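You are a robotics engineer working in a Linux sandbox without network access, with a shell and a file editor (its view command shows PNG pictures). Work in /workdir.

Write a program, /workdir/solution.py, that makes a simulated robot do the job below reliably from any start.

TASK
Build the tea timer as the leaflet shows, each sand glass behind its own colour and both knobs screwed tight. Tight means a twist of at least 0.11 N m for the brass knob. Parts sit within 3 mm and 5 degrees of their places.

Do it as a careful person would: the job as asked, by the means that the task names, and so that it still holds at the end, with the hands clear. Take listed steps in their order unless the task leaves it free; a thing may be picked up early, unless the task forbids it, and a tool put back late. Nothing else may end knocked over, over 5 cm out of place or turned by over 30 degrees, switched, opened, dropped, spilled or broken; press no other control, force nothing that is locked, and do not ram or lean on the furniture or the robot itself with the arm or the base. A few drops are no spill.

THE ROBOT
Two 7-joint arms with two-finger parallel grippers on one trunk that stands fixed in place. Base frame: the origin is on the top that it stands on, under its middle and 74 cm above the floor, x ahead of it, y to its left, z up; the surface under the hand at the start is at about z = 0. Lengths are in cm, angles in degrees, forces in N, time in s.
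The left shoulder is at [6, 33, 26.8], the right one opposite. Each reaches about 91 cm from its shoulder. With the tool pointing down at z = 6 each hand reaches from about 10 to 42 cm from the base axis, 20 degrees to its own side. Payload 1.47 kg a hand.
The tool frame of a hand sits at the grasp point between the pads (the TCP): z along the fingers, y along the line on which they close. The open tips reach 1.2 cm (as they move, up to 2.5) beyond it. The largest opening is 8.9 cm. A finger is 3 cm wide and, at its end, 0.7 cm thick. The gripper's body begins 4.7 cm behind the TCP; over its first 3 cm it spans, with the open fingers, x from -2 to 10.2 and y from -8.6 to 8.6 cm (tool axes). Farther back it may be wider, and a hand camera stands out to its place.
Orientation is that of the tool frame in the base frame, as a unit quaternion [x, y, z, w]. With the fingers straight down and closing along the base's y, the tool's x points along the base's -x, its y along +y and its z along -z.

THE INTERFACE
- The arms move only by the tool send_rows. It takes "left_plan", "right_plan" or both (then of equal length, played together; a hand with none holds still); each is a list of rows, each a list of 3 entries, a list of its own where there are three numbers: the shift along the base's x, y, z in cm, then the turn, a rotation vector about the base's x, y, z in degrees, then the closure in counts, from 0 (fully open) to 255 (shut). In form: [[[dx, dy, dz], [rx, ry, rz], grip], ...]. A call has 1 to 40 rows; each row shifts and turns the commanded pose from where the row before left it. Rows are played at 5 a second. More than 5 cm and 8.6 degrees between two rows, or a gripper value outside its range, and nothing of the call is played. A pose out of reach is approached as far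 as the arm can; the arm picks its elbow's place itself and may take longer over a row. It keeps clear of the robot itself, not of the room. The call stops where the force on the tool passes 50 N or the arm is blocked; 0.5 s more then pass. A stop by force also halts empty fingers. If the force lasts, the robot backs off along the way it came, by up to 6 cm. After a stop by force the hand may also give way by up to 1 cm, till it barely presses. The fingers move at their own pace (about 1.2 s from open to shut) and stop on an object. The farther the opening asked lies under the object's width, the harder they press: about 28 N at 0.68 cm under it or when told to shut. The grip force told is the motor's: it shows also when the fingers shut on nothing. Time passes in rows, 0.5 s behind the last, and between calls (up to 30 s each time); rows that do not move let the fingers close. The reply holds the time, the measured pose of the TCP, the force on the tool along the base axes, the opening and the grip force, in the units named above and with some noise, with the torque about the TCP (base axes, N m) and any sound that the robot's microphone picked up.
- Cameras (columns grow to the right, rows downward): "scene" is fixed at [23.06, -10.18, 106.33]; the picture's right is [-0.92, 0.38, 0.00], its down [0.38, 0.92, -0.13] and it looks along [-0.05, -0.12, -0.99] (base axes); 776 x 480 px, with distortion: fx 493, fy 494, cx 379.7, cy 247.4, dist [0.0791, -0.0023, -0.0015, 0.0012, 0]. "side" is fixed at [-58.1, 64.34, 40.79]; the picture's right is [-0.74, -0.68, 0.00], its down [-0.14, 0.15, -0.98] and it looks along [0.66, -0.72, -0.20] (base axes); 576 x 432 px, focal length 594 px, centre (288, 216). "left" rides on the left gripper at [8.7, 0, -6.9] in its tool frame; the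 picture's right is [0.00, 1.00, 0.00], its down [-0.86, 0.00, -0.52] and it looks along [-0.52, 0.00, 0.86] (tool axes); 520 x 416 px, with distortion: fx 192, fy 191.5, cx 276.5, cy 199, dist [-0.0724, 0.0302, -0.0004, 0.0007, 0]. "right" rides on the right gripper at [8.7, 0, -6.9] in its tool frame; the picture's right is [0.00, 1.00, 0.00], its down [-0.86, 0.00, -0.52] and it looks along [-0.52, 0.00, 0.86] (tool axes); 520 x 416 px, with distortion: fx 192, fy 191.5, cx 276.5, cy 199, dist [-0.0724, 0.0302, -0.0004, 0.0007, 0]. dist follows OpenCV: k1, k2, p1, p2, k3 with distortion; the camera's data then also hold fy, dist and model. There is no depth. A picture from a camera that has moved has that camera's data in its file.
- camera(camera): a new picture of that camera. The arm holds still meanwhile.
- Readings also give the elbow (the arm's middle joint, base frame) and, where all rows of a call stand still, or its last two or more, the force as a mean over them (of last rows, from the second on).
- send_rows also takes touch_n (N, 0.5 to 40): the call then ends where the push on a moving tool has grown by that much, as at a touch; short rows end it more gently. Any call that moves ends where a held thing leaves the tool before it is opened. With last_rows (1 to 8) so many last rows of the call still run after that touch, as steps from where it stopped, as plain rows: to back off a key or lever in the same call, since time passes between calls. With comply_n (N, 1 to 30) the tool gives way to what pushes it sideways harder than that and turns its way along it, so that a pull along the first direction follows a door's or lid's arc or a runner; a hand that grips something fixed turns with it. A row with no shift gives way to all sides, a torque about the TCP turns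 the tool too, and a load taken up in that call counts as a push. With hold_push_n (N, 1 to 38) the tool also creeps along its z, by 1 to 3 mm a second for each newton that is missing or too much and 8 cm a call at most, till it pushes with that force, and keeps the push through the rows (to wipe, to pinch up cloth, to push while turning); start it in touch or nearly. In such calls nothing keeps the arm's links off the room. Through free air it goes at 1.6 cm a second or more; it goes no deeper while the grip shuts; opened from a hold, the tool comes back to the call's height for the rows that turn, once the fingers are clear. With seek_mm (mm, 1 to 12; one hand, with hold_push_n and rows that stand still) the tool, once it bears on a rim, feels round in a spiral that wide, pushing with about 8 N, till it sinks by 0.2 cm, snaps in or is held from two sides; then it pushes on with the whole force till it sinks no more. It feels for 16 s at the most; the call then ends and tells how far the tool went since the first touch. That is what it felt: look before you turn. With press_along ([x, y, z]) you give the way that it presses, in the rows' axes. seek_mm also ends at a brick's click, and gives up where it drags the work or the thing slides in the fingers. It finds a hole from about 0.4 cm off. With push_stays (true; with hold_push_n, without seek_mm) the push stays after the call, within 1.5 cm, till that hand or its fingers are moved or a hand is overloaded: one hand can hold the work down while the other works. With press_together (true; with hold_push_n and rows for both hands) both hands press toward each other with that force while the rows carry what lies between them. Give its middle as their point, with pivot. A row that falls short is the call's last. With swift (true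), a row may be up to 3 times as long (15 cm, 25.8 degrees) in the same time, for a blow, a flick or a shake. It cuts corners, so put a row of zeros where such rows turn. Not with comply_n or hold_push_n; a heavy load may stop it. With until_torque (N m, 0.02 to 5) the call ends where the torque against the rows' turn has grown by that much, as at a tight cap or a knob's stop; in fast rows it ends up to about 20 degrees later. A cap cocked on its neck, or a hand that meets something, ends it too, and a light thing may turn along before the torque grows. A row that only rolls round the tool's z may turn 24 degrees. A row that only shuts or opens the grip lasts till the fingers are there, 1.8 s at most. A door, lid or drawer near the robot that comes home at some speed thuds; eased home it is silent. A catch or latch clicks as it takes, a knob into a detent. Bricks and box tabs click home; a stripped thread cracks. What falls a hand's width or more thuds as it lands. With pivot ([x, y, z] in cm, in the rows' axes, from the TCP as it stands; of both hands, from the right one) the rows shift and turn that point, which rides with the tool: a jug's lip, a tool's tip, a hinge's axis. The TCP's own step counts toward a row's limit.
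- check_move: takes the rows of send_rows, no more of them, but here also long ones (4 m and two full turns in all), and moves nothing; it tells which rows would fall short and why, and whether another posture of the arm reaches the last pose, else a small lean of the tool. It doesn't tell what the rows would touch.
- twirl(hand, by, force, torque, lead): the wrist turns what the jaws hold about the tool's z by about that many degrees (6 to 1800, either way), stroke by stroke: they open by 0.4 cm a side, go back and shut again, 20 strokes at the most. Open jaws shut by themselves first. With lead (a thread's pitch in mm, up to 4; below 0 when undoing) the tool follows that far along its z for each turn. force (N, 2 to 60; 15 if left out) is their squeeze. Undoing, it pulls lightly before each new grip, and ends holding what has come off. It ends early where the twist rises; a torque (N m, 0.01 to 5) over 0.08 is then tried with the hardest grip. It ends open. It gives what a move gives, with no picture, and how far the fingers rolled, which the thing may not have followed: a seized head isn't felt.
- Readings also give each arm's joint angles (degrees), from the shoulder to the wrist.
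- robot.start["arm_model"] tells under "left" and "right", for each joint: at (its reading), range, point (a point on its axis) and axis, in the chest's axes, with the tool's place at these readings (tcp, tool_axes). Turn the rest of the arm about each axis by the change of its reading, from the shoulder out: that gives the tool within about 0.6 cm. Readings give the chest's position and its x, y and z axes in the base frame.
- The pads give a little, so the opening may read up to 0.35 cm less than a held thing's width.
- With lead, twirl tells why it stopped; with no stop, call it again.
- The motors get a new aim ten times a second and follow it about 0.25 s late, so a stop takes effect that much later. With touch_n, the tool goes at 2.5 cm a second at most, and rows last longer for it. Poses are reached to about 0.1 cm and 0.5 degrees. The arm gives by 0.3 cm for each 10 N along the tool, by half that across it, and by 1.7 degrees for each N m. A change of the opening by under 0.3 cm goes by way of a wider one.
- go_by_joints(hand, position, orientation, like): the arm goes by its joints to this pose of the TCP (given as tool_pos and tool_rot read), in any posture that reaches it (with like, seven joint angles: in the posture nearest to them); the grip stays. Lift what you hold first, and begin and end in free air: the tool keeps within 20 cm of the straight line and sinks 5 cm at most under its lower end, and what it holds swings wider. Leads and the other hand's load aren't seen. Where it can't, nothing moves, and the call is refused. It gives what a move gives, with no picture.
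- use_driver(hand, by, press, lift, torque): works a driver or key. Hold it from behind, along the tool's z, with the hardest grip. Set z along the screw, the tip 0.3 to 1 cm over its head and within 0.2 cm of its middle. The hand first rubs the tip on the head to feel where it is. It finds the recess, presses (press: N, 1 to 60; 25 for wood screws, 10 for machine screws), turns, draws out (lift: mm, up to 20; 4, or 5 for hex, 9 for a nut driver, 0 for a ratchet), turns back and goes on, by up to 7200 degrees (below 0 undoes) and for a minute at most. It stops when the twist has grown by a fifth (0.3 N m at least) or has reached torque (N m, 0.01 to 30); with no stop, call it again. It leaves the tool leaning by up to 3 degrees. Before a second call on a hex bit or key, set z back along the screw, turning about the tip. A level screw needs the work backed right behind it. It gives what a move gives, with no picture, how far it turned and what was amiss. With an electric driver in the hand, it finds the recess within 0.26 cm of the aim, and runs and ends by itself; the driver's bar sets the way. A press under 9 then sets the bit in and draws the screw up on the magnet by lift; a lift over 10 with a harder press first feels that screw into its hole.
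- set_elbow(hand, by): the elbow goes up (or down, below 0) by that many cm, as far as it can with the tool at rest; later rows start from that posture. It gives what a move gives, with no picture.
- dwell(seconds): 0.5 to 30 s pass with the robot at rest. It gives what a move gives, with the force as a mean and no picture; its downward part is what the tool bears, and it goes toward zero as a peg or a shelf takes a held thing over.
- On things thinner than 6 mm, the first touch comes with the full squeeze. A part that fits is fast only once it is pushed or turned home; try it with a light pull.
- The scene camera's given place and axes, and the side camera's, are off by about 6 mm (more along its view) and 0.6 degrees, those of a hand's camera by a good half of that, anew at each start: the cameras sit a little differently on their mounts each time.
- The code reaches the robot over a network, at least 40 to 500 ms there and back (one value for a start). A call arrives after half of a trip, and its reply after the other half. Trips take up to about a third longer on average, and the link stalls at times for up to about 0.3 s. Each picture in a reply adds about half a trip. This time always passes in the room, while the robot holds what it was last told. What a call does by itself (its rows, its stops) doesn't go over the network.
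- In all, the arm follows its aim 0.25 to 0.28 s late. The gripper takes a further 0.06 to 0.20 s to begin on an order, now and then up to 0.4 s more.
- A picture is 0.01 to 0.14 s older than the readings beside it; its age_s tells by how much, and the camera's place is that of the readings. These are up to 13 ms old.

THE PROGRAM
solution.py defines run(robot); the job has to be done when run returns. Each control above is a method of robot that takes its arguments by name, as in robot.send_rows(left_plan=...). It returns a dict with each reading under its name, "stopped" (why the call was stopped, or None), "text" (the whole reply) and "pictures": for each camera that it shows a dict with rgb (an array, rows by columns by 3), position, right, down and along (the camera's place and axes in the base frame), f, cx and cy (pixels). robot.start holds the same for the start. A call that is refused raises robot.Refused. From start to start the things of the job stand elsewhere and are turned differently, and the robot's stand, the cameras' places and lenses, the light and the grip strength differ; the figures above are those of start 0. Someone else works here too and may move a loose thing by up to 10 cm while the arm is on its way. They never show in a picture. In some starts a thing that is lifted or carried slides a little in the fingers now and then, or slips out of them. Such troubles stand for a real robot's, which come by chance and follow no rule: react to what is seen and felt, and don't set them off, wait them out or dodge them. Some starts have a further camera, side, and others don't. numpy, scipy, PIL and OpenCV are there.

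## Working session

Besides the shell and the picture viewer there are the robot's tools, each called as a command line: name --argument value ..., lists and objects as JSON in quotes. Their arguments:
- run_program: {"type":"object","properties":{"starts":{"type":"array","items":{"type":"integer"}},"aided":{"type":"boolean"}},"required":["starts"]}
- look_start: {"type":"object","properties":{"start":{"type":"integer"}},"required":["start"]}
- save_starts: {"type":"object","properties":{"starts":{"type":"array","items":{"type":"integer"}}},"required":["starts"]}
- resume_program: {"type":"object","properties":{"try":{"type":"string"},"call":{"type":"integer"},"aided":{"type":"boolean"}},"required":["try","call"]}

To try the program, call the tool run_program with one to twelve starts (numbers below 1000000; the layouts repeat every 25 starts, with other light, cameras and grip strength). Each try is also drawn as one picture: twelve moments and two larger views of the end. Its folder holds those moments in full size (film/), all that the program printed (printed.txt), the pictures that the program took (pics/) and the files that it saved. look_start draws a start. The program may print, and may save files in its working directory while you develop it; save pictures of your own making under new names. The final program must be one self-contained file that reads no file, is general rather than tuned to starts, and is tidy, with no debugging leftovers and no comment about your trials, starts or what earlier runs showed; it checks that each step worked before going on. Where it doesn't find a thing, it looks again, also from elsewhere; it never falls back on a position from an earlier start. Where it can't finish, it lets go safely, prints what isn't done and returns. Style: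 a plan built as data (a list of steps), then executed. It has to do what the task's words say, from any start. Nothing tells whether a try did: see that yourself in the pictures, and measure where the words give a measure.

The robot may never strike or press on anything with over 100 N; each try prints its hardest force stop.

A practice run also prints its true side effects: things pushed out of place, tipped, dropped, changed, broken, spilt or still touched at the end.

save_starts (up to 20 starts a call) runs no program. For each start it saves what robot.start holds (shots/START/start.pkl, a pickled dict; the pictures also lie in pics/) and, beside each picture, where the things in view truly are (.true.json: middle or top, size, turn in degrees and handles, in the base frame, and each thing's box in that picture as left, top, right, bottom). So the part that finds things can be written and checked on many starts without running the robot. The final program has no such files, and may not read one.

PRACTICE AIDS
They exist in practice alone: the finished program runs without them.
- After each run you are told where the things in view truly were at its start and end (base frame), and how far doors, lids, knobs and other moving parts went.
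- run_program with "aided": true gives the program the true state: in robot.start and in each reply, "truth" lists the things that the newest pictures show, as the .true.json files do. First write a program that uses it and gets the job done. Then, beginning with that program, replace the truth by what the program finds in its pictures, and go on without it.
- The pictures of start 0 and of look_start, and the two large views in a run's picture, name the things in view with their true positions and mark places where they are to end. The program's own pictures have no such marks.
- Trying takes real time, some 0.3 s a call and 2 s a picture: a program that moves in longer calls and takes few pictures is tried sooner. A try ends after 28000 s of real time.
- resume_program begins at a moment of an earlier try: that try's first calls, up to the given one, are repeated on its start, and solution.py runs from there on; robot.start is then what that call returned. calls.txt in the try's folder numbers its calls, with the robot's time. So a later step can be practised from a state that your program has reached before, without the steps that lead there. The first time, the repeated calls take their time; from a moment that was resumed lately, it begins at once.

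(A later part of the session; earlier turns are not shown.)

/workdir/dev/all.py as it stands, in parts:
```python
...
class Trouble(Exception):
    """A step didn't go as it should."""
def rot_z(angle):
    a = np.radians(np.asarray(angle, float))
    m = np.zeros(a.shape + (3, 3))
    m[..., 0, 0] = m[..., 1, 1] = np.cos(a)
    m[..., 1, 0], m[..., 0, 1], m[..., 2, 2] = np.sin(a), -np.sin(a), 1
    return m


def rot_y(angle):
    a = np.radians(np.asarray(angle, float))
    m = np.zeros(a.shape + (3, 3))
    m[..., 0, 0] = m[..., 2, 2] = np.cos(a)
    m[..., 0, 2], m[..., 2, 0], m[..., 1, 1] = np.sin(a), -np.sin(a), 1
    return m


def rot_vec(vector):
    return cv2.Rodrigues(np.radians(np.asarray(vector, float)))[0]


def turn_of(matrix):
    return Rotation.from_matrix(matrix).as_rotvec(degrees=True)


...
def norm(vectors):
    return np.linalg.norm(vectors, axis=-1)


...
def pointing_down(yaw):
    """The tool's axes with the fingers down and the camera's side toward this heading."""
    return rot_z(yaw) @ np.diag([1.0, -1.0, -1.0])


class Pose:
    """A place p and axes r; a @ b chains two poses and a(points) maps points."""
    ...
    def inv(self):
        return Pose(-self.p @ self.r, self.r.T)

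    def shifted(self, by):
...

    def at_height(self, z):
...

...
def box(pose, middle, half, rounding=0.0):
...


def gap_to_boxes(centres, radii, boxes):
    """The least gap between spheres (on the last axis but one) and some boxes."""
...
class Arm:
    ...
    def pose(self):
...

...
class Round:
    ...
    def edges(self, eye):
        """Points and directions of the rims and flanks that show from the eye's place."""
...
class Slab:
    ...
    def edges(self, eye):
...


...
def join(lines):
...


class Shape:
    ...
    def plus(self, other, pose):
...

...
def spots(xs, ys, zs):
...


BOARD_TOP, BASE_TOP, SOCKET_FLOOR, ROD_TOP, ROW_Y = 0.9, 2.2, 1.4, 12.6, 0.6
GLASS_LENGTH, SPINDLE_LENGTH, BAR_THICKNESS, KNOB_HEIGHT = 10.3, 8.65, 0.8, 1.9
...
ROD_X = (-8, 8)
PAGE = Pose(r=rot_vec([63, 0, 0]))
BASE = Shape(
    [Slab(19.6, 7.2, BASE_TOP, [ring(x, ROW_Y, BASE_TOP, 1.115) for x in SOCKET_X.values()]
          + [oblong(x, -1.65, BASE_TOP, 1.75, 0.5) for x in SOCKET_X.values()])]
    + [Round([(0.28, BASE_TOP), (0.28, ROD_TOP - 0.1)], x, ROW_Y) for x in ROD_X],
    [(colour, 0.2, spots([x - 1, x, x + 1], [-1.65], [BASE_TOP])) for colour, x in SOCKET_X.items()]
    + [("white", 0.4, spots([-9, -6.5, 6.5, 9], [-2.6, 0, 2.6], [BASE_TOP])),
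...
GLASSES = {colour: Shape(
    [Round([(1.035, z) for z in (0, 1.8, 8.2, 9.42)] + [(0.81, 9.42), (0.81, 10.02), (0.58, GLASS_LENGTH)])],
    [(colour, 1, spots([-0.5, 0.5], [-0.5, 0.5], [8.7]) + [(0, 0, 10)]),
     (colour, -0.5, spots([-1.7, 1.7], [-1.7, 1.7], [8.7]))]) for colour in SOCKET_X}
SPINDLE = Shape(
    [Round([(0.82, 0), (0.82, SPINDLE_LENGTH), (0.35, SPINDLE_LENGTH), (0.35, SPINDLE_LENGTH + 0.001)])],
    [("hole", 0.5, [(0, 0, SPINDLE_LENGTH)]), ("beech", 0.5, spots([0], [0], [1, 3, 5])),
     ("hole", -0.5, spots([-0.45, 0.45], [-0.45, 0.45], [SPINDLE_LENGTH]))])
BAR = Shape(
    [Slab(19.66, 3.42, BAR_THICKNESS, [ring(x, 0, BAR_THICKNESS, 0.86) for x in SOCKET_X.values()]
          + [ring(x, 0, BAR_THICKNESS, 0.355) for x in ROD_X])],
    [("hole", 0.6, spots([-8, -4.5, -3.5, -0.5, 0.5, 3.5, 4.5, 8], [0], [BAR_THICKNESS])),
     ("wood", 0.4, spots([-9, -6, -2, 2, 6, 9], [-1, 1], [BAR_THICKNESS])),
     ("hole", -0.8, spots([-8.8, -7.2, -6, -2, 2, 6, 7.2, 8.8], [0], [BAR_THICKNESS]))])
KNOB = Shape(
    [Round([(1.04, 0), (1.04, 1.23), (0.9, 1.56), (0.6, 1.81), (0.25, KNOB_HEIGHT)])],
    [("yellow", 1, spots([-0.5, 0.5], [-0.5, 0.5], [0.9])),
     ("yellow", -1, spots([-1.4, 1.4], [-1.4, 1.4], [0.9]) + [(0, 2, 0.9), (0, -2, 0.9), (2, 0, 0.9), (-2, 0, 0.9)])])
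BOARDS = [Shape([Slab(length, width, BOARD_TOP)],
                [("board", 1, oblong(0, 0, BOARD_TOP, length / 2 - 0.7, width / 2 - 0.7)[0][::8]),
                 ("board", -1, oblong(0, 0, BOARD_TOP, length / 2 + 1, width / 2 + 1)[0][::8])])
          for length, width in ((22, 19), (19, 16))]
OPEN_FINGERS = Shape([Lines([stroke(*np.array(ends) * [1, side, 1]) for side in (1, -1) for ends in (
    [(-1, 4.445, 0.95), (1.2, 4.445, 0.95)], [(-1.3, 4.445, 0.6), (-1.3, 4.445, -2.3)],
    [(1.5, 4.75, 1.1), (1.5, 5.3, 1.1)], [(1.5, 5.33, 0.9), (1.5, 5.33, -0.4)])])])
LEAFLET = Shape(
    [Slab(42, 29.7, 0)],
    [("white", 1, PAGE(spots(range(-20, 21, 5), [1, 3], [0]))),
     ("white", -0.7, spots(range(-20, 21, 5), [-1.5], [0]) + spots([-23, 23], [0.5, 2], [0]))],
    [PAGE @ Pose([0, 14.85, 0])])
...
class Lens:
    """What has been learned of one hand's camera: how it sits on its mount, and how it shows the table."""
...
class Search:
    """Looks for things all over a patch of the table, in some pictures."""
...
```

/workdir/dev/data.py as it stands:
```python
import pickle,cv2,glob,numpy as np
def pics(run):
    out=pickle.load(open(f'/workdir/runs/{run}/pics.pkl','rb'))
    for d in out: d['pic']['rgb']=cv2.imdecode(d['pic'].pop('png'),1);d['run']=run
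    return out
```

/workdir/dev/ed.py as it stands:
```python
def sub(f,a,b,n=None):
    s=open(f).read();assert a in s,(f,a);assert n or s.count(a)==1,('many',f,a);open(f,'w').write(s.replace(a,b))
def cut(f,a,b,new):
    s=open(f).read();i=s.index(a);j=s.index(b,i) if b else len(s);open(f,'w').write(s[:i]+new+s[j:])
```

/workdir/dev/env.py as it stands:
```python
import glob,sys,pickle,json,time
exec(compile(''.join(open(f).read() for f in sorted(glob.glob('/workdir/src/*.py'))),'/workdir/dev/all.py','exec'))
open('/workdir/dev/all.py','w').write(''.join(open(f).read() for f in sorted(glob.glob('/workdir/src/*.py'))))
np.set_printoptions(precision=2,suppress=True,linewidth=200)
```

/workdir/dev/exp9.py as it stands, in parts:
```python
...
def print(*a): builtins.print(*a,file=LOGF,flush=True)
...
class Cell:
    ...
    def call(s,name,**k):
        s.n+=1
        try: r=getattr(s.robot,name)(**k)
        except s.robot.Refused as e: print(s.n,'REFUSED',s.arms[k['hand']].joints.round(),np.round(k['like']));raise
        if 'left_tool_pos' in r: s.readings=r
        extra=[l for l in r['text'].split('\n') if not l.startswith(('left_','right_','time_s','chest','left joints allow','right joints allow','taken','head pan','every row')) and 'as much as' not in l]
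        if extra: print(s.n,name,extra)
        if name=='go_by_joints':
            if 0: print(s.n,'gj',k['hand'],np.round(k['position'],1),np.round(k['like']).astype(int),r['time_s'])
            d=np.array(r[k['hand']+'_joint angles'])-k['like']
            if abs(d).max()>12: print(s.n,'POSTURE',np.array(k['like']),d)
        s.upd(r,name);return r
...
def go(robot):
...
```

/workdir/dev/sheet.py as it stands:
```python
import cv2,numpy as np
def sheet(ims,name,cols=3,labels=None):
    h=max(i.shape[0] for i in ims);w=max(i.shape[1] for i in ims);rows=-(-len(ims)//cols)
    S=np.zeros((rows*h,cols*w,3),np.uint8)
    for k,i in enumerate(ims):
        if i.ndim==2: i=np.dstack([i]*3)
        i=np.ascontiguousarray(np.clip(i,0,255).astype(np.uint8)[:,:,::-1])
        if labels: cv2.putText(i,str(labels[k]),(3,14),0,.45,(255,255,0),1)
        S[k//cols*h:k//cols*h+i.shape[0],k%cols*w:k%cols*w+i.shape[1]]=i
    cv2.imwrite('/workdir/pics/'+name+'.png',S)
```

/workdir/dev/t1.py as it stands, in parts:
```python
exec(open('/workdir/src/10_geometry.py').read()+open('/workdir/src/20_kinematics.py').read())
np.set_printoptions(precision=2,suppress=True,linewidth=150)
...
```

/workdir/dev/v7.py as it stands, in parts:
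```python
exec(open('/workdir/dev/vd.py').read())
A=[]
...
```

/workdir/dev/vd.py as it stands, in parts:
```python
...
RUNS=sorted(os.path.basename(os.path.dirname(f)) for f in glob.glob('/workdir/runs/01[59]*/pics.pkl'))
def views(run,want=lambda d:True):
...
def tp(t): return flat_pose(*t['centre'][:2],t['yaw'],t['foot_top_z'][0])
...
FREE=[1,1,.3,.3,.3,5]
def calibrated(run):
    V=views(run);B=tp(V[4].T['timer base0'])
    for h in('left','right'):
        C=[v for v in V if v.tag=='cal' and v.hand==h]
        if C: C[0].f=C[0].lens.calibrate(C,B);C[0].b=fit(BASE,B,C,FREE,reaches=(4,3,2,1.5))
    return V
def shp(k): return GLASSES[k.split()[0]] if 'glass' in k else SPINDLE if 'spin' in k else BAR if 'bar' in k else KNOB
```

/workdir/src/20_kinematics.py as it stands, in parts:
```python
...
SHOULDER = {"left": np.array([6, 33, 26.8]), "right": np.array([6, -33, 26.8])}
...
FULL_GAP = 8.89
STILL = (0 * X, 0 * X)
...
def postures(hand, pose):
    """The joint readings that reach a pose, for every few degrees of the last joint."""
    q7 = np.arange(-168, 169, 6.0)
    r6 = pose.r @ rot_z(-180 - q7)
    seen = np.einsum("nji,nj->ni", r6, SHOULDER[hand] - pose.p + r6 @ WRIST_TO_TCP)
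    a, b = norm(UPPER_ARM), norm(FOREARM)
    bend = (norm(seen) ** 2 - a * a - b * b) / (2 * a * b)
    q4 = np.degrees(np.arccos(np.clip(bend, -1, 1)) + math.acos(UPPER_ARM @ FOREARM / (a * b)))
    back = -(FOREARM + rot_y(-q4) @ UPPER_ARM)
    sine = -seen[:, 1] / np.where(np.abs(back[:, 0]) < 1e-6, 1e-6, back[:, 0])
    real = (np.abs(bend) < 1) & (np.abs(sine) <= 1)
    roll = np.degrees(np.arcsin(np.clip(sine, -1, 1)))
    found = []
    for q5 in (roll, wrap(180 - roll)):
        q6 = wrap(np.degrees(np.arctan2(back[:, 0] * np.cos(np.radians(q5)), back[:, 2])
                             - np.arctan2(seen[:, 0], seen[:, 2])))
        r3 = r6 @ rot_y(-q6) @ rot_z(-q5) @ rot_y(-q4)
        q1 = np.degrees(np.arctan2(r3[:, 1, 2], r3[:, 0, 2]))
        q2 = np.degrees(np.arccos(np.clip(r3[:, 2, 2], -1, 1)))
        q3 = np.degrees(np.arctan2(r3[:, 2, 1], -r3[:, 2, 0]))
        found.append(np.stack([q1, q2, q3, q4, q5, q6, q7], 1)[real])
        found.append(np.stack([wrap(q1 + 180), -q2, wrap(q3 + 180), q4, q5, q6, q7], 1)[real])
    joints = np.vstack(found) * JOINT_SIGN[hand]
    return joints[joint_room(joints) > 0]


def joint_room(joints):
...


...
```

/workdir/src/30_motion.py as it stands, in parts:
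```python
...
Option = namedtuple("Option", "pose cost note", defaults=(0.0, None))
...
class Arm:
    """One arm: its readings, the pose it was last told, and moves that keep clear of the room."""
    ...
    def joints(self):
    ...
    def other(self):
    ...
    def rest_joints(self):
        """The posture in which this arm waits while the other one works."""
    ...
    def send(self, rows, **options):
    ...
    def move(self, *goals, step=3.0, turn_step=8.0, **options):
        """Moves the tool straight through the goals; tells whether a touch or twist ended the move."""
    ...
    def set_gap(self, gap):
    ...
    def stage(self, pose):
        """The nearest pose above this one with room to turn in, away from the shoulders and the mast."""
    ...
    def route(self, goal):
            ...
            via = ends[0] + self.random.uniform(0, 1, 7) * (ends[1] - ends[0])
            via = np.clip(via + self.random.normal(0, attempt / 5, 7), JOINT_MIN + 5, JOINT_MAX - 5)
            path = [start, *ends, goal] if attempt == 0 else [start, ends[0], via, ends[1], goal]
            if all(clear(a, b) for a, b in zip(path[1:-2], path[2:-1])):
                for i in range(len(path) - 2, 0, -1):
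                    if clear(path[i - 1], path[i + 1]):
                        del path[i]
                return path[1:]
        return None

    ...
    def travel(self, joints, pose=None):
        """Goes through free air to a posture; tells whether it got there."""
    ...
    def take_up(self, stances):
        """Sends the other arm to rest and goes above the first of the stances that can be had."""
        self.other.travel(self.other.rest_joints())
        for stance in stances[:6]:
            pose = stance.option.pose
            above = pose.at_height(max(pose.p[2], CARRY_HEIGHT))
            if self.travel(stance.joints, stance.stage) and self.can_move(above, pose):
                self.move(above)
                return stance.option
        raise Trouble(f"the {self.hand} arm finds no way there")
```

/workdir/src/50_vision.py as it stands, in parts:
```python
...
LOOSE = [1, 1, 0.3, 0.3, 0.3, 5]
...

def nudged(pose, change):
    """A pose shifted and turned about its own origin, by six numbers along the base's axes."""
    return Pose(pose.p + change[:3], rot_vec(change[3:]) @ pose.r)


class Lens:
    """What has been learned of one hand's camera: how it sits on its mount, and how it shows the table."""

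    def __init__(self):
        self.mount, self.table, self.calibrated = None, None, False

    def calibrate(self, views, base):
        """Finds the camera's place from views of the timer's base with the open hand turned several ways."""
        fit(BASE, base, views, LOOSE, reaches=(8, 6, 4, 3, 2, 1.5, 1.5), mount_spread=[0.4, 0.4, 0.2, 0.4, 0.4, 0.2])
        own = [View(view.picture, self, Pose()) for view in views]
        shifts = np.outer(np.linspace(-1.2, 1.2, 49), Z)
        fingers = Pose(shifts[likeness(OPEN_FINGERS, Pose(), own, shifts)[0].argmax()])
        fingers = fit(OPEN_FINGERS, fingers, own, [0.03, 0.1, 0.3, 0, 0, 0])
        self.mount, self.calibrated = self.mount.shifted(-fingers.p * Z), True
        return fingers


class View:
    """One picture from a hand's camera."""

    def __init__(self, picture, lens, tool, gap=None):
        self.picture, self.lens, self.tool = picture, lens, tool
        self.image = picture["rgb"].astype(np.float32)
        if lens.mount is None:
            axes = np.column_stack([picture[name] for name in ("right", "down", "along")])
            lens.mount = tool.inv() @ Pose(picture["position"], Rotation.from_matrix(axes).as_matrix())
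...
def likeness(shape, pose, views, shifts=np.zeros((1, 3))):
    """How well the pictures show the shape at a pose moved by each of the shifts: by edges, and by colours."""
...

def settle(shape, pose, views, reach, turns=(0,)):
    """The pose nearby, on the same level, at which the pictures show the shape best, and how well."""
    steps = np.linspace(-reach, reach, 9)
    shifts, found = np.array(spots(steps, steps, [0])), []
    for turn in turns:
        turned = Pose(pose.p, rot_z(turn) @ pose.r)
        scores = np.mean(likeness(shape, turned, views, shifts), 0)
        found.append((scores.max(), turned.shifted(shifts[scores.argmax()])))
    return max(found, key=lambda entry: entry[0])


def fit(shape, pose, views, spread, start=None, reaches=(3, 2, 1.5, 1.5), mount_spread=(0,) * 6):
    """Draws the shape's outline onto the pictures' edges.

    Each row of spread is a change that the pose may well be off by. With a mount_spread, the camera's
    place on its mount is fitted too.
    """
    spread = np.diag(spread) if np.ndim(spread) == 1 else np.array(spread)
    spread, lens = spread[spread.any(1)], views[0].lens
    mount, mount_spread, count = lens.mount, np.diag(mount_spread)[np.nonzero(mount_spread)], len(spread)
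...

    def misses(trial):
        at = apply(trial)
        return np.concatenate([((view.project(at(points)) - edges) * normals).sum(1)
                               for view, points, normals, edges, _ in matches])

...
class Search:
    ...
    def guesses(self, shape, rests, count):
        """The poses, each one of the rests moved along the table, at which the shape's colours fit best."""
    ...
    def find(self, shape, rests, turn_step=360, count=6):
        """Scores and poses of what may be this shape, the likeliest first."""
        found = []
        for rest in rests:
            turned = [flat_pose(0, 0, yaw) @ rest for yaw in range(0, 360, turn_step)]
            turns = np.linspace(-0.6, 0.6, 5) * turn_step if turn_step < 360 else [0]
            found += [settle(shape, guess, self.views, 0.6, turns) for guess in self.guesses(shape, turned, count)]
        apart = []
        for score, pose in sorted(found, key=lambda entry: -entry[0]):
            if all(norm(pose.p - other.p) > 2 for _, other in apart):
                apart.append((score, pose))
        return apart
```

```bash
cd /workdir && python - <<'E'
import sys;sys.path.insert(0,'dev')
from ed import *
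f='src/50_vision.py'
cut(f,'def nudged(','class Lens','''def nudged(pose, change, pivot):
    """A pose shifted by the first three of six numbers, and turned about the pivot by the others."""
    turn = rot_vec(change[3:])
    return Pose(pivot + turn @ (pose.p - pivot) + change[:3], turn @ pose.r)


def lattice(reach_x, reach_y, reach_z, step):
    return np.array(spots(*(step * np.arange(-round(reach / step), round(reach / step) + 1)
                            for reach in (reach_x, reach_y, reach_z))))


''')
cut(f,'        fit(BASE, base, views, LOOSE','class View','''        base = fit(BASE, base, views, LOOSE, reaches=(8, 6, 4, 3, 2), mount_spread=[0.4, 0.4, 0.2, 0.4, 0.4, 0])
        own = [View(view.picture, self, Pose()) for view in views]
        fingers = settle(OPEN_FINGERS, [Pose()], own, lattice(0.2, 0.2, 1.2, 0.1))[1]
        self.mount = fit(OPEN_FINGERS, fingers, own, [0.2, 0.2, 0.2, 0, 0, 0.2]).inv() @ self.mount
        self.calibrated = True
        return fit(BASE, base, views, LOOSE, reaches=(4, 2, 1.5, 1.5), mount_spread=[0.02, 0.03, 0, 0.4, 0.4, 0])


''')
cut(f,'def settle(','def fit(','''def settle(shape, poses, views, shifts):
    """Of some poses, each moved by each of the shifts, the one that the pictures show best, behind its score."""
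    scores = np.array([np.mean(likeness(shape, pose, views, shifts), 0) for pose in poses])
    i, j = np.unravel_index(scores.argmax(), scores.shape)
    return scores[i, j], poses[i].shifted(shifts[j])


''')
cut(f,'def fit(','    def misses(','''def fit(shape, pose, views, spread, pivot=None, reaches=(3, 2, 1.5, 1.5), mount_spread=(0,) * 6):
    """The pose at which the shape's outline lies on the pictures' edges.

    The spread tells how far the given pose may be off, along and about each axis. With a mount_spread,
    the camera's place on the hand is fitted too.
    """
    lens, mount, pivot = views[0].lens, views[0].lens.mount, pose.p if pivot is None else pivot
    spread = np.diag([*spread, *mount_spread])
    spread = spread[spread.any(1)]
    values = np.zeros(len(spread))

    def apply(trial):
        change = trial @ spread
        lens.mount = nudged(mount, change[6:], 0 * X)
        return nudged(pose, change[:6], pivot)

''')
cut(f,'''            found += [settle(''','        apart = []','''            for guess in self.guesses(shape, turned, count):
                poses = [Pose(guess.p, rot_z(turn) @ guess.r) for turn in turns]
                found.append(settle(shape, poses, self.views, lattice(0.6, 0.6, 0, 0.15)))
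''')
sub('dev/vd.py','C[0].f=C[0].lens.calibrate(C,B);C[0].b=fit(BASE,B,C,FREE,reaches=(4,3,2,1.5))','C[0].b=C[0].lens.calibrate(C,B)')
E
cat > dev/v9.py <<'E'
exec(open('/workdir/dev/vd.py').read())
import collections
E=collections.defaultdict(list)
for run in RUNS:
    V=calibrated(run)
    for i,v in enumerate(V):
        k=v.tag.rsplit(' ',1)[0]
        if not v.tag.endswith(('hover','lift','ins')): continue
        n=[n for n in('glass','spindle','bar','knob') if n in k][0];sh=shp(k);t=v.T[k];mid={'glass':5.13,'spindle':4.32,'bar':.4,'knob':.95}[n]
        if v.tag.endswith('hover'):
            W=[u for u in V[i-1:i+1] if u.tag.startswith(k) and not u.tag.endswith('lost')]
            p=settle(sh,[tp(t).shifted([.3,-.2,0])],W,lattice(.6,.6,0,.15))[1];p=fit(sh,p,W,[1,1,.05,0,0,5*(n=='bar')])
            E[n+' table'].append((p([0,0,mid])-t['centre'])@v.tool.r);continue
        if v.tag.endswith('lift'): rel=v.tool.inv()@p.shifted(3*Z);rel0=rel
        u=View(v.picture,v.lens,Pose(),v.d['gap']-0+.2);piv=np.array([0,0,1.5])
        tr=v.tool.inv()(t['centre']);r1=rel
        sc,r=settle(sh,[nudged(rel,[0,0,0,0,a,0],piv) for a in ((0,-2,2,-4,4) if n=='bar' else (0,))],[u],lattice(.5 if n=='bar' else 0,0,1,.1))
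        rel=fit(sh,r,[u],[.3,.1,.3,.3,3,.5] if n=='bar' else [.03 if n=='knob' else .1,.1,.4,.3,1.5 if n!='knob' else 0,0],piv)
        e=rel([0,0,mid])-tr;E[n+v.tag[-4:]].append(np.r_[e,likeness(sh,rel,[u])[0],(v.tool@rel).tilt])
        if norm(e)>.17 or norm(rel.p-r1.p)>.25: print(run[9:],v.tag[-12:],'err',e,'moved',rel([0,0,mid])-r1([0,0,mid]),turn_of(rel.r@r1.r.T),t['tilt'],'lean %d'%(180-v.tool.tilt),'%.2f'%likeness(sh,rel,[u])[0][0])
for k,e in E.items(): print('%-13s'%k,len(e),np.median(e,0),np.std(e,0),np.min(e,0),np.max(e,0))
E
time python dev/v9.py
```

```text
27 pindle1 lift err [  2.18 -11.58  -3.8 ] moved [-0.05  0.01 -0.15] [0.2  0.04 0.  ] 0 lean 14 0.76
27 spindle1 ins err [ -7.99 -24.76 -11.29] moved [-0.08 -0.    0.07] [ 0.12  0.27 -0.  ] 0 lean 14 0.72
27 s knob0 lift err [ 0.12  0.04 -0.2 ] moved [ 0.    0.08 -0.31] [-0. -0.  0.] 0 lean 0 0.75
27 s knob1 lift err [-0.21  0.06  0.1 ] moved [-0.    0.03  0.2 ] [-0. -0.  0.] 0 lean 15 0.92
27 ss knob1 ins err [-0.18  0.08  0.19] moved [0.   0.   0.02] [ 0. -0. -0.] 0 lean 15 0.77
29 d glass0 ins err [ 0.16  0.02 -0.06] moved [-0. -0. -0.] [-0.09 -0.11 -0.  ] 0 lean 0 0.63
29 spindle1 ins err [-0.14  0.02  0.1 ] moved [-0.03 -0.   -0.09] [ 0.02 -0.85  0.  ] 2 lean 15 0.75
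35 pindle0 lift err [ 0.08 -0.06 -0.3 ] moved [ 0.07 -0.03 -0.42] [-0.01  1.31  0.  ] 0 lean 0 0.34
35 spindle0 ins err [0.02 0.02 0.  ] moved [-0.09  0.06  0.35] [-0.04 -0.78  0.  ] 0 lean 0 0.80
35 top bar0 ins err [0.4  0.02 1.02] moved [0.38 0.02 0.95] [-0.02  4.16 -0.06] 10 lean 25 0.19
35 ss knob0 ins err [ 0.08  0.06 -0.16] moved [-0.   -0.02 -0.07] [ 0. -0.  0.] 0 lean 14 0.72
38 d glass0 ins err [ 0.22 -0.04 -0.03] moved [ 0.1  -0.03  0.04] [ 0.18  1.57 -0.  ] 0 lean 14 0.54
100 s knob1 lift err [ 0.13  0.04 -0.1 ] moved [-0.    0.02 -0.11] [-0. -0. -0.] 0 lean 0 0.85
100 ss knob1 ins err [ 0.15 -0.04 -0.2 ] moved [-0.01 -0.02 -0.09] [-0. -0. -0.] 0 lean 0 0.71
103 s knob0 lift err [-0.02 -0.03 -0.12] moved [-0.    0.1  -0.26] [-0.01  0.   -0.  ] 0 lean 0 0.85
103 s knob1 lift err [ 0.16 -0.06 -0.26] moved [ 0.    0.01 -0.18] [-0.  0. -0.] 0 lean 0 0.66
103 ss knob1 ins err [ 0.12 -0.02 -0.17] moved [-0.    0.    0.02] [-0. -0. -0.] 1 lean 0 0.58
105 s knob1 lift err [ 0.09  0.   -0.23] moved [ 0.    0.11 -0.22] [-0.01 -0.    0.  ] 0 lean 0 0.71
106 d glass0 ins err [ 0.17 -0.08  0.01] moved [ 0.14  0.02 -0.04] [ 0.02  1.19 -0.  ] 0 lean 0 0.66
106 pindle0 lift err [ 0.11 -0.01 -0.1 ] moved [-0.02  0.1  -0.25] [ 0.15 -0.07 -0.  ] 0 lean 0 0.65
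109 d glass0 ins err [-0.01  0.02  0.02] moved [-0.01  0.05  0.39] [-0.09 -0.64  0.  ] 0 lean 0 0.66
109 op bar0 lift err [ 0.12 -0.04 -0.04] moved [ 0.09 -0.08 -0.22] [ 0.01 -0.27  0.02] 0 lean 24 0.61
109 top bar0 ins err [ 0.06 -0.    0.02] moved [ 0.32 -0.01  0.37] [-0.01  2.84  0.02] 3 lean 24 0.79
109 s knob0 lift err [ 0.   -0.12 -0.17] moved [ 0.    0.02 -0.09] [-0.  0.  0.] 0 lean 0 0.66
111  glass0 lift err [0.06 0.03 0.06] moved [0.1  0.   0.26] [-0.    0.24  0.  ] 0 lean 14 0.65
111 op bar0 lift err [ 0.14 -0.01 -0.1 ] moved [-0.01  0.04 -0.15] [-0.06 -0.32 -0.23] 0 lean 24 0.66
111 top bar0 ins err [ 0.14  0.02 -0.12] moved [ 0.35 -0.    0.29] [-0.06  3.13 -0.14] 3 lean 24 0.72
111 s knob0 lift err [ 0.03 -0.09 -0.76] moved [-0.   -0.01 -0.77] [-0. -0. -0.] 0 lean 0 0.31
111 ss knob0 ins err [ 0.03  0.01 -0.05] moved [-0.    0.01  0.77] [-0.  0.  0.] 0 lean 0 0.67
112 top bar0 ins err [ 0.14 -0.04 -0.09] moved [-0.01  0.    0.02] [-0.02 -0.15 -0.  ] 0 lean 0 0.68
114 d glass0 ins err [-0.03  0.04  0.04] moved [0.09 0.04 0.28] [-0.16  0.69 -0.  ] 1 lean 15 0.58
115  glass0 lift err [ 0.13  0.02 -0.11] moved [ 0.03 -0.02 -0.22] [-0.03 -0.36  0.  ] 0 lean 0 0.65
118 pindle0 lift err [ 0.1   0.07 -0.06] moved [ 0.01 -0.05 -0.27] [-0.02  0.09 -0.  ] 0 lean 0 0.84
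124 op bar0 lift err [ 0.15 -0.02 -0.11] moved [ 0.01  0.03 -0.21] [-0.   -0.32  0.05] 0 lean 24 0.64
glass table   48 [ 0.01 -0.01  0.02] [0.04 0.04 0.03] [-0.07 -0.11 -0.07] [0.08 0.07 0.08]
glasslift     48 [ 0.04  0.01 -0.02  0.68  0.36] [0.04 0.03 0.05 0.08 0.16] [-0.04 -0.08 -0.11  0.52  0.06] [0.13 0.07 0.1  0.81 0.75]
glass ins     48 [ 0.05  0.   -0.04  0.61  0.52] [0.05 0.04 0.04 0.05 0.28] [-0.06 -0.08 -0.12  0.51  0.06] [0.22 0.08 0.07 0.7  1.45]
spindle table 32 [ 0.01 -0.01  0.02] [0.03 0.02 0.02] [-0.06 -0.06 -0.01] [0.07 0.04 0.08]
spindlelift   32 [ 0.02  0.01 -0.02  0.73  0.28] [0.38 2.02 0.66 0.08 0.23] [ -0.06 -11.58  -3.8    0.34   0.07] [2.18 0.1  0.12 0.84 1.31]
spindle ins   32 [0.01 0.   0.01 0.76 0.38] [1.39 4.31 1.97 0.04 0.16] [ -7.99 -24.76 -11.29   0.63   0.07] [0.09 0.06 0.1  0.82 0.82]
knob table    32 [-0.    0.01  0.02] [0.03 0.04 0.02] [-0.05 -0.07 -0.01] [0.09 0.11 0.09]
knoblift      30 [ 0.    0.   -0.07  0.75  0.  ] [0.07 0.05 0.15 0.16 0.  ] [-0.21 -0.12 -0.76  0.31  0.  ] [0.16 0.07 0.12 0.97 0.01]
knob ins      29 [ 0.02  0.01 -0.05  0.75  0.19] [0.07 0.04 0.08 0.09 0.12] [-0.18 -0.09 -0.2   0.47  0.01] [0.15 0.08 0.19 0.85 0.51]
bar table     15 [0.04 0.   0.04] [0.05 0.05 0.04] [-0.04 -0.1  -0.04] [0.15 0.07 0.1 ]
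barlift       15 [ 0.03 -0.01 -0.04  0.64  0.34] [0.06 0.04 0.05 0.05 0.09] [-0.01 -0.06 -0.11  0.57  0.16] [0.15 0.07 0.08 0.78 0.52]
bar ins       15 [ 0.06  0.01 -0.02  0.72  0.43] [0.1  0.03 0.27 0.14 1.35] [-0.02 -0.06 -0.12  0.19  0.26] [0.4  0.05 1.02 0.81 4.03]
real	0m45.887s
user	0m45.027s
sys	0m1.016s
```

```bash
cd /workdir && cat > src/60_cell.py <<'E'
# ---------------------------------------------------------------------------- the things and where they are

# shape and blocks: what it looks like and the room it takes; rests: how it may stand at the table's origin;
# turn_step: in what steps its heading is searched; holder: the room taken by what it stands in at first.
Kind = namedtuple("Kind", "shape blocks rests turn_step holder", defaults=(360, []))
ON_TABLE_OR_BOARD = [Pose(), Pose(BOARD_TOP * Z)]
SURE = 0.55


def post(radius, height, x=0.0, y=0.0):
    return box(Pose(), [x, y, height / 2], [0, 0, max(height / 2 - 0.7 * radius, 0)], radius)


def slab(length, width, top, x=0.0):
    return box(Pose(), [x, 0, top / 2], [length / 2, width / 2, abs(top) / 2])


KINDS = {
    "base": Kind(BASE, [slab(19.6, 7.2, BASE_TOP)] + [post(0.3, ROD_TOP, x, ROW_Y) for x in ROD_X], [Pose()], 6),
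    "leaflet": Kind(LEAFLET, [box(PAGE, [0, 14.85, -3], [21, 14.85, 3], 0.3)], [Pose()], 3),
    "large board": Kind(BOARDS[0], [slab(22, 19, BOARD_TOP)], [Pose()], 4),
    "small board": Kind(BOARDS[1], [slab(19, 16, BOARD_TOP)], [Pose()], 4),
    **{f"{colour} glass": Kind(shape, [post(1.05, GLASS_LENGTH)], ON_TABLE_OR_BOARD, holder=[slab(3, 3, 0.5)])
       for colour, shape in GLASSES.items()},
    "top bar": Kind(BAR, [slab(19.6, 3.4, BAR_THICKNESS)], [Pose(2.1 * Z)] + ON_TABLE_OR_BOARD, 4,
                    [slab(1.4, 4.8, top, x) for x in (-5, 5) for top in (0.4, -1.2)]),
    **dict.fromkeys(("first spindle", "second spindle"),
                    Kind(SPINDLE, [post(0.82, SPINDLE_LENGTH)], ON_TABLE_OR_BOARD, holder=[post(0.3, 5)])),
    **dict.fromkeys(("first knob", "second knob"), Kind(KNOB, [post(1.04, KNOB_HEIGHT)], ON_TABLE_OR_BOARD)),
}


def moved(blocks, pose):
    return [block._replace(pose=pose @ block.pose) for block in blocks]


class Cell:
    """The robot, and what it knows of the things in front of it."""

    def __init__(self, robot):
        self.robot, self.readings = robot, robot.start
        self.arms = {hand: Arm(self, hand) for hand in SHOULDER}
        self.lenses = {hand: Lens() for hand in SHOULDER}
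        self.worker = self.arms["right"]
        self.places = {}    # the poses of loose things
        self.fitted = {}    # the poses of fitted parts on the base
        self.holders = []

    def call(self, name, **arguments):
        reply = getattr(self.robot, name)(**arguments)
        if "left_tool_pos" in reply:
            self.readings = reply
        return reply

    def boxes(self, skip=()):
        poses = {**self.places, **{name: self.places["base"] @ at for name, at in self.fitted.items()}}
        return [box(Pose(), [0, 0, -50], [200, 200, 50])] + self.holders + [
            block for name, pose in poses.items() if name not in skip for block in moved(KINDS[name].blocks, pose)]

    def walls(self):
        """How far ahead, to the left and to the right the arms may go."""
        ahead = self.places["leaflet"].p[0] + 21.5 if "leaflet" in self.places else 50
        side = self.places["base"].p[1] if "base" in self.places else None
        return np.array([ahead, 47, 47] if side is None else [ahead, max(64 + side, 47), max(64 - side, 47)])

    def timer(self):
        """The shape of the timer as far as it is built."""
        shape = BASE
        for name, at in self.fitted.items():
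            shape = shape.plus(KINDS[name].shape, at)
        return shape

    # ---- looking

    def look(self, arm):
        arm.send([STILL])
        picture = self.call("camera", camera=arm.hand)["pictures"][arm.hand]
        return View(picture, self.lenses[arm.hand], arm.pose, arm.gap + 0.1)

    def look_from(self, arm, poses, roll=0):
        """A view from the handiest of some poses, in a list that is empty where none of them can be had."""
        stances = arm.stances([Option(pose) for pose in poses], arm.gap, self.boxes(), arm.load, roll, arm.joints)
        option = arm.take_up(stances)
        if not option:
            return []
        arm.move(option.pose)
        return [self.look(arm)]

    def sweep(self, arm):
        """Views of the whole table."""
        side = 1 if arm.hand == "right" else -1
        return [view for y, lean in ((-32, 0), (-20, 15), (-7, 0), (10, 15), (24, 0))
                for view in self.look_from(arm, [Pose([30, side * y, 32], pointing_down(0) @ rot_y(lean))])]

    def circle(self, arm, spot, count=3):
        """Views of a spot from some sides."""
        views = []
        for turn in range(count):
            headings = [arm.pose.yaw + (70 if turn else 0) + change for change in (0, 25, -25, 50, -140)]
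            poses = [arm.stage(Pose(spot + rot_z(yaw) @ (5 * X), pointing_down(yaw))) for yaw in headings]
            views += self.look_from(arm, poses)
        return views

    def calibrate(self, arm):
        """Turns the open hand over the base, once, to learn how its camera sits."""
        lens = self.lenses[arm.hand]
        if lens.calibrated:
            return []
        arm.set_gap(FULL_GAP)
        poses = [arm.stage(Pose(self.places["base"].p, pointing_down(yaw))).at_height(19) for yaw in range(0, 360, 30)]
        views, middle = self.look_from(arm, poses, roll=110), arm.aim
        if not views:
            raise Trouble(f"the {arm.hand} hand can't look at the base")
        for way in (1, -1):
            turned = (Pose(middle.p, rot_z(way * angle) @ middle.r) for angle in (110, 80, 50))
            goal = next(filter(arm.is_clear, turned), None)
            if goal:
                arm.move(goal, turn_step=20)
                views.append(self.look(arm))
                arm.move(middle, turn_step=20)
        if not self.find("base", Search(views, middle.p - 25, middle.p + 25)):
            raise Trouble("the base isn't where it was")
        self.places["base"] = lens.calibrate(views, self.places["base"])
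        return views

    # ---- finding things

    def is_free(self, name, pose):
        """Whether a thing could be at this pose, given where the others are."""
        if name == "leaflet":
            return pose.r[0, 1] > 0.7
        if name.endswith("board"):
            return all(norm(pose.p - at.p) > 15 for other, at in self.places.items()
                       if other.endswith("board") and other != name)
        others = [block for block in self.boxes([name, *self.fitted] if name == "base" else [name])
                  if all(block is not holder for holder in self.holders)]
        return gap_to_boxes(pose(KINDS[name].blocks[0].pose.p)[None], 0, others) > 0.3

    def find(self, name, search):
        """Looks for a thing all through a search; notes its place if it is found."""
        kind = KINDS[name]
        shape = self.timer() if name == "base" else kind.shape
        for score, pose in search.find(shape, kind.rests, kind.turn_step):
            if score > SURE - 0.1 * (name == "base") and self.is_free(name, pose):
                self.places[name] = fit(shape, pose, search.views, [1, 1, 0, 0, 0, 3 * (kind.turn_step < 360)])
                return True
        return False

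    def confirm(self, name, views, reach=0.9):
        """Whether the newest view shows a thing about where it is thought to be; if so its place is refined."""
        kind, pose = KINDS[name], self.places[name]
        shape = self.timer() if name == "base" else kind.shape
        turns = (0, -2, 2) if kind.turn_step < 360 else (0,)
        pose = settle(shape, [Pose(pose.p, rot_z(turn) @ pose.r) for turn in turns], views,
                      lattice(reach, reach, 0, 0.15))[1]
        pose = fit(shape, pose, views, [1, 1, 0, 0, 0, 3 * (len(turns) > 1)])
        edges, colours = likeness(shape, pose, views[-1:])
        if edges[0] < 0.4 or (colours[0] < 0.3 and name != "base"):
            return False
        self.places[name] = pose
        return True

    def find_again(self, name):
        """Looks for a thing round its last place, and then all over the table."""
        arm, spot = self.worker, self.places[name].p
        for _ in range(2):
            views = self.circle(arm, spot)
            if self.find(name, Search(views, spot - 16, spot + 16)):
                return
            if self.find(name, Search(views + self.sweep(arm), *TABLE)):
                return
        raise Trouble(f"the {name} is nowhere to be seen")

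    def survey(self):
        """Sends the arms to rest, and finds the base, the leaflet, the boards and all parts."""
        left, right = self.arms["left"], self.arms["right"]
        for arm in sorted(self.arms.values(), key=lambda arm: abs(arm.pose.p[1])):
            arm.move(arm.aim.at_height(max(arm.aim.p[2], 34)))
        for arm in (left, right, left):
            arm.travel(arm.rest_joints())
        views = self.sweep(right)
        search = Search(views, *TABLE)
        if not (self.find("leaflet", search) and self.find("base", search)):
            raise Trouble("the base or the leaflet isn't in sight")
        search = Search(views + self.calibrate(right), *TABLE)
        missing = [name for name in KINDS if name != "base" and not self.find(name, search)]
        if missing:
            raise Trouble(f"not in sight: {', '.join(missing)}")
        self.holders = [block for name, pose in self.places.items() for block in moved(KINDS[name].holder, pose)]


E
python - <<'E'
import sys;sys.path.insert(0,'/workdir/dev')
from ed import *
sub('/workdir/src/60_cell.py','SURE = 0.55','SURE = 0.55\nTABLE = [0, -78], [64, 78]')
f='/workdir/src/30_motion.py'
sub(f,'''first of the stances that can be had."""''','''first of the stances that can be had, if any."""''')
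sub(f,'''        raise Trouble(f"the {self.hand} arm finds no way there")''','''        return None''')
sub(f,'''        self.other.travel(self.other.rest_joints())
''','''        self.cell.worker = self
        self.other.travel(self.other.rest_joints())
''')
sub('/workdir/src/20_kinematics.py','return joints[joint_room(joints) > 0]','return joints[(joint_room(joints) > 0) & (np.abs(joints[:, 2]) < 90)]')
sub('/workdir/src/20_kinematics.py','that reach a pose, for','that reach a pose with the elbow forward, for')
E
cat > dev/v10.py <<'E'
exec(open('/workdir/dev/vd.py').read())
import collections
E=collections.defaultdict(list)
for run in RUNS:
    V=calibrated(run)
    for i,v in enumerate(V):
        k=v.tag.rsplit(' ',1)[0]
        if not v.tag.endswith('hover') or not V[i-1].tag.endswith('side'): continue
        n=[n for n in('glass','spindle','bar','knob') if n in k][0];sh=shp(k);t=v.T[k];W=V[i-1:i+1]
        p=fit(sh,tp(t),W,[1,1,.3,0,0,5*(n=='bar')])
        for u in W:
            q=fit(sh,tp(t),[u],[1,1,0,0,0,5*(n=='bar')]);E[n].append(np.r_[((q.p-p.p)@u.tool.r)[:2],((q.p-tp(t).p)@u.tool.r)[:2]])
for k,e in E.items(): print('%-13s'%k,len(e),np.median(e,0),np.std(e,0),np.min(e,0),np.max(e,0))
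E
python dev/v10.py; grep -h "dwell\|twirl\|until\|hold_push" dev/exp*.py | cut -c1-260 | head -20
```

```text
glass         96 [0.05 0.   0.06 0.  ] [0.03 0.01 0.04 0.04] [-0.06 -0.01 -0.04 -0.12] [0.1  0.02 0.13 0.09]
spindle       64 [ 0.04  0.    0.05 -0.  ] [0.03 0.01 0.04 0.03] [-0.01 -0.01 -0.04 -0.06] [0.12 0.02 0.19 0.07]
knob          60 [-0.03  0.   -0.02  0.01] [0.04 0.01 0.04 0.03] [-0.09 -0.02 -0.1  -0.08] [0.11 0.03 0.12 0.07]
bar           30 [ 0.04  0.    0.09 -0.01] [0.03 0.01 0.06 0.04] [-0.01 -0.04 -0.05 -0.1 ] [0.13 0.02 0.21 0.06]
    r.last=robot.twirl(hand=h,by=720,force=15,torque=.2,lead=.8); r.st(h,'twirl'); r.pic(h,'tw'); r.pic('side','tw')
        print('TROUBLE',k,e);c.call('dwell',seconds=2);c.held=None;a.load=np.zeros((0,4));a.set_gap(gap);a.move(a.aim.at_height(26))
    for i in range(7): S([-15*e[5]]*2,'cw',hold_push_n=4)
    r.last=robot.twirl(hand=h,by=720,force=15,torque=.2,lead=.8);st('twirl')
    r.last=robot.twirl(hand=h,by=720,force=15,torque=.2,lead=.8);st('twirl')
    r.last=robot.twirl(hand=h,by=1800,force=15,torque=.2,lead=.8);st('twirl')
    r.last=robot.twirl(hand=h,by=720,force=15,torque=.2,lead=.8);st('twirl')
        print(c.n,'TROUBLE',k,e);c.call('dwell',seconds=2);pic(a,k+' lost')
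```

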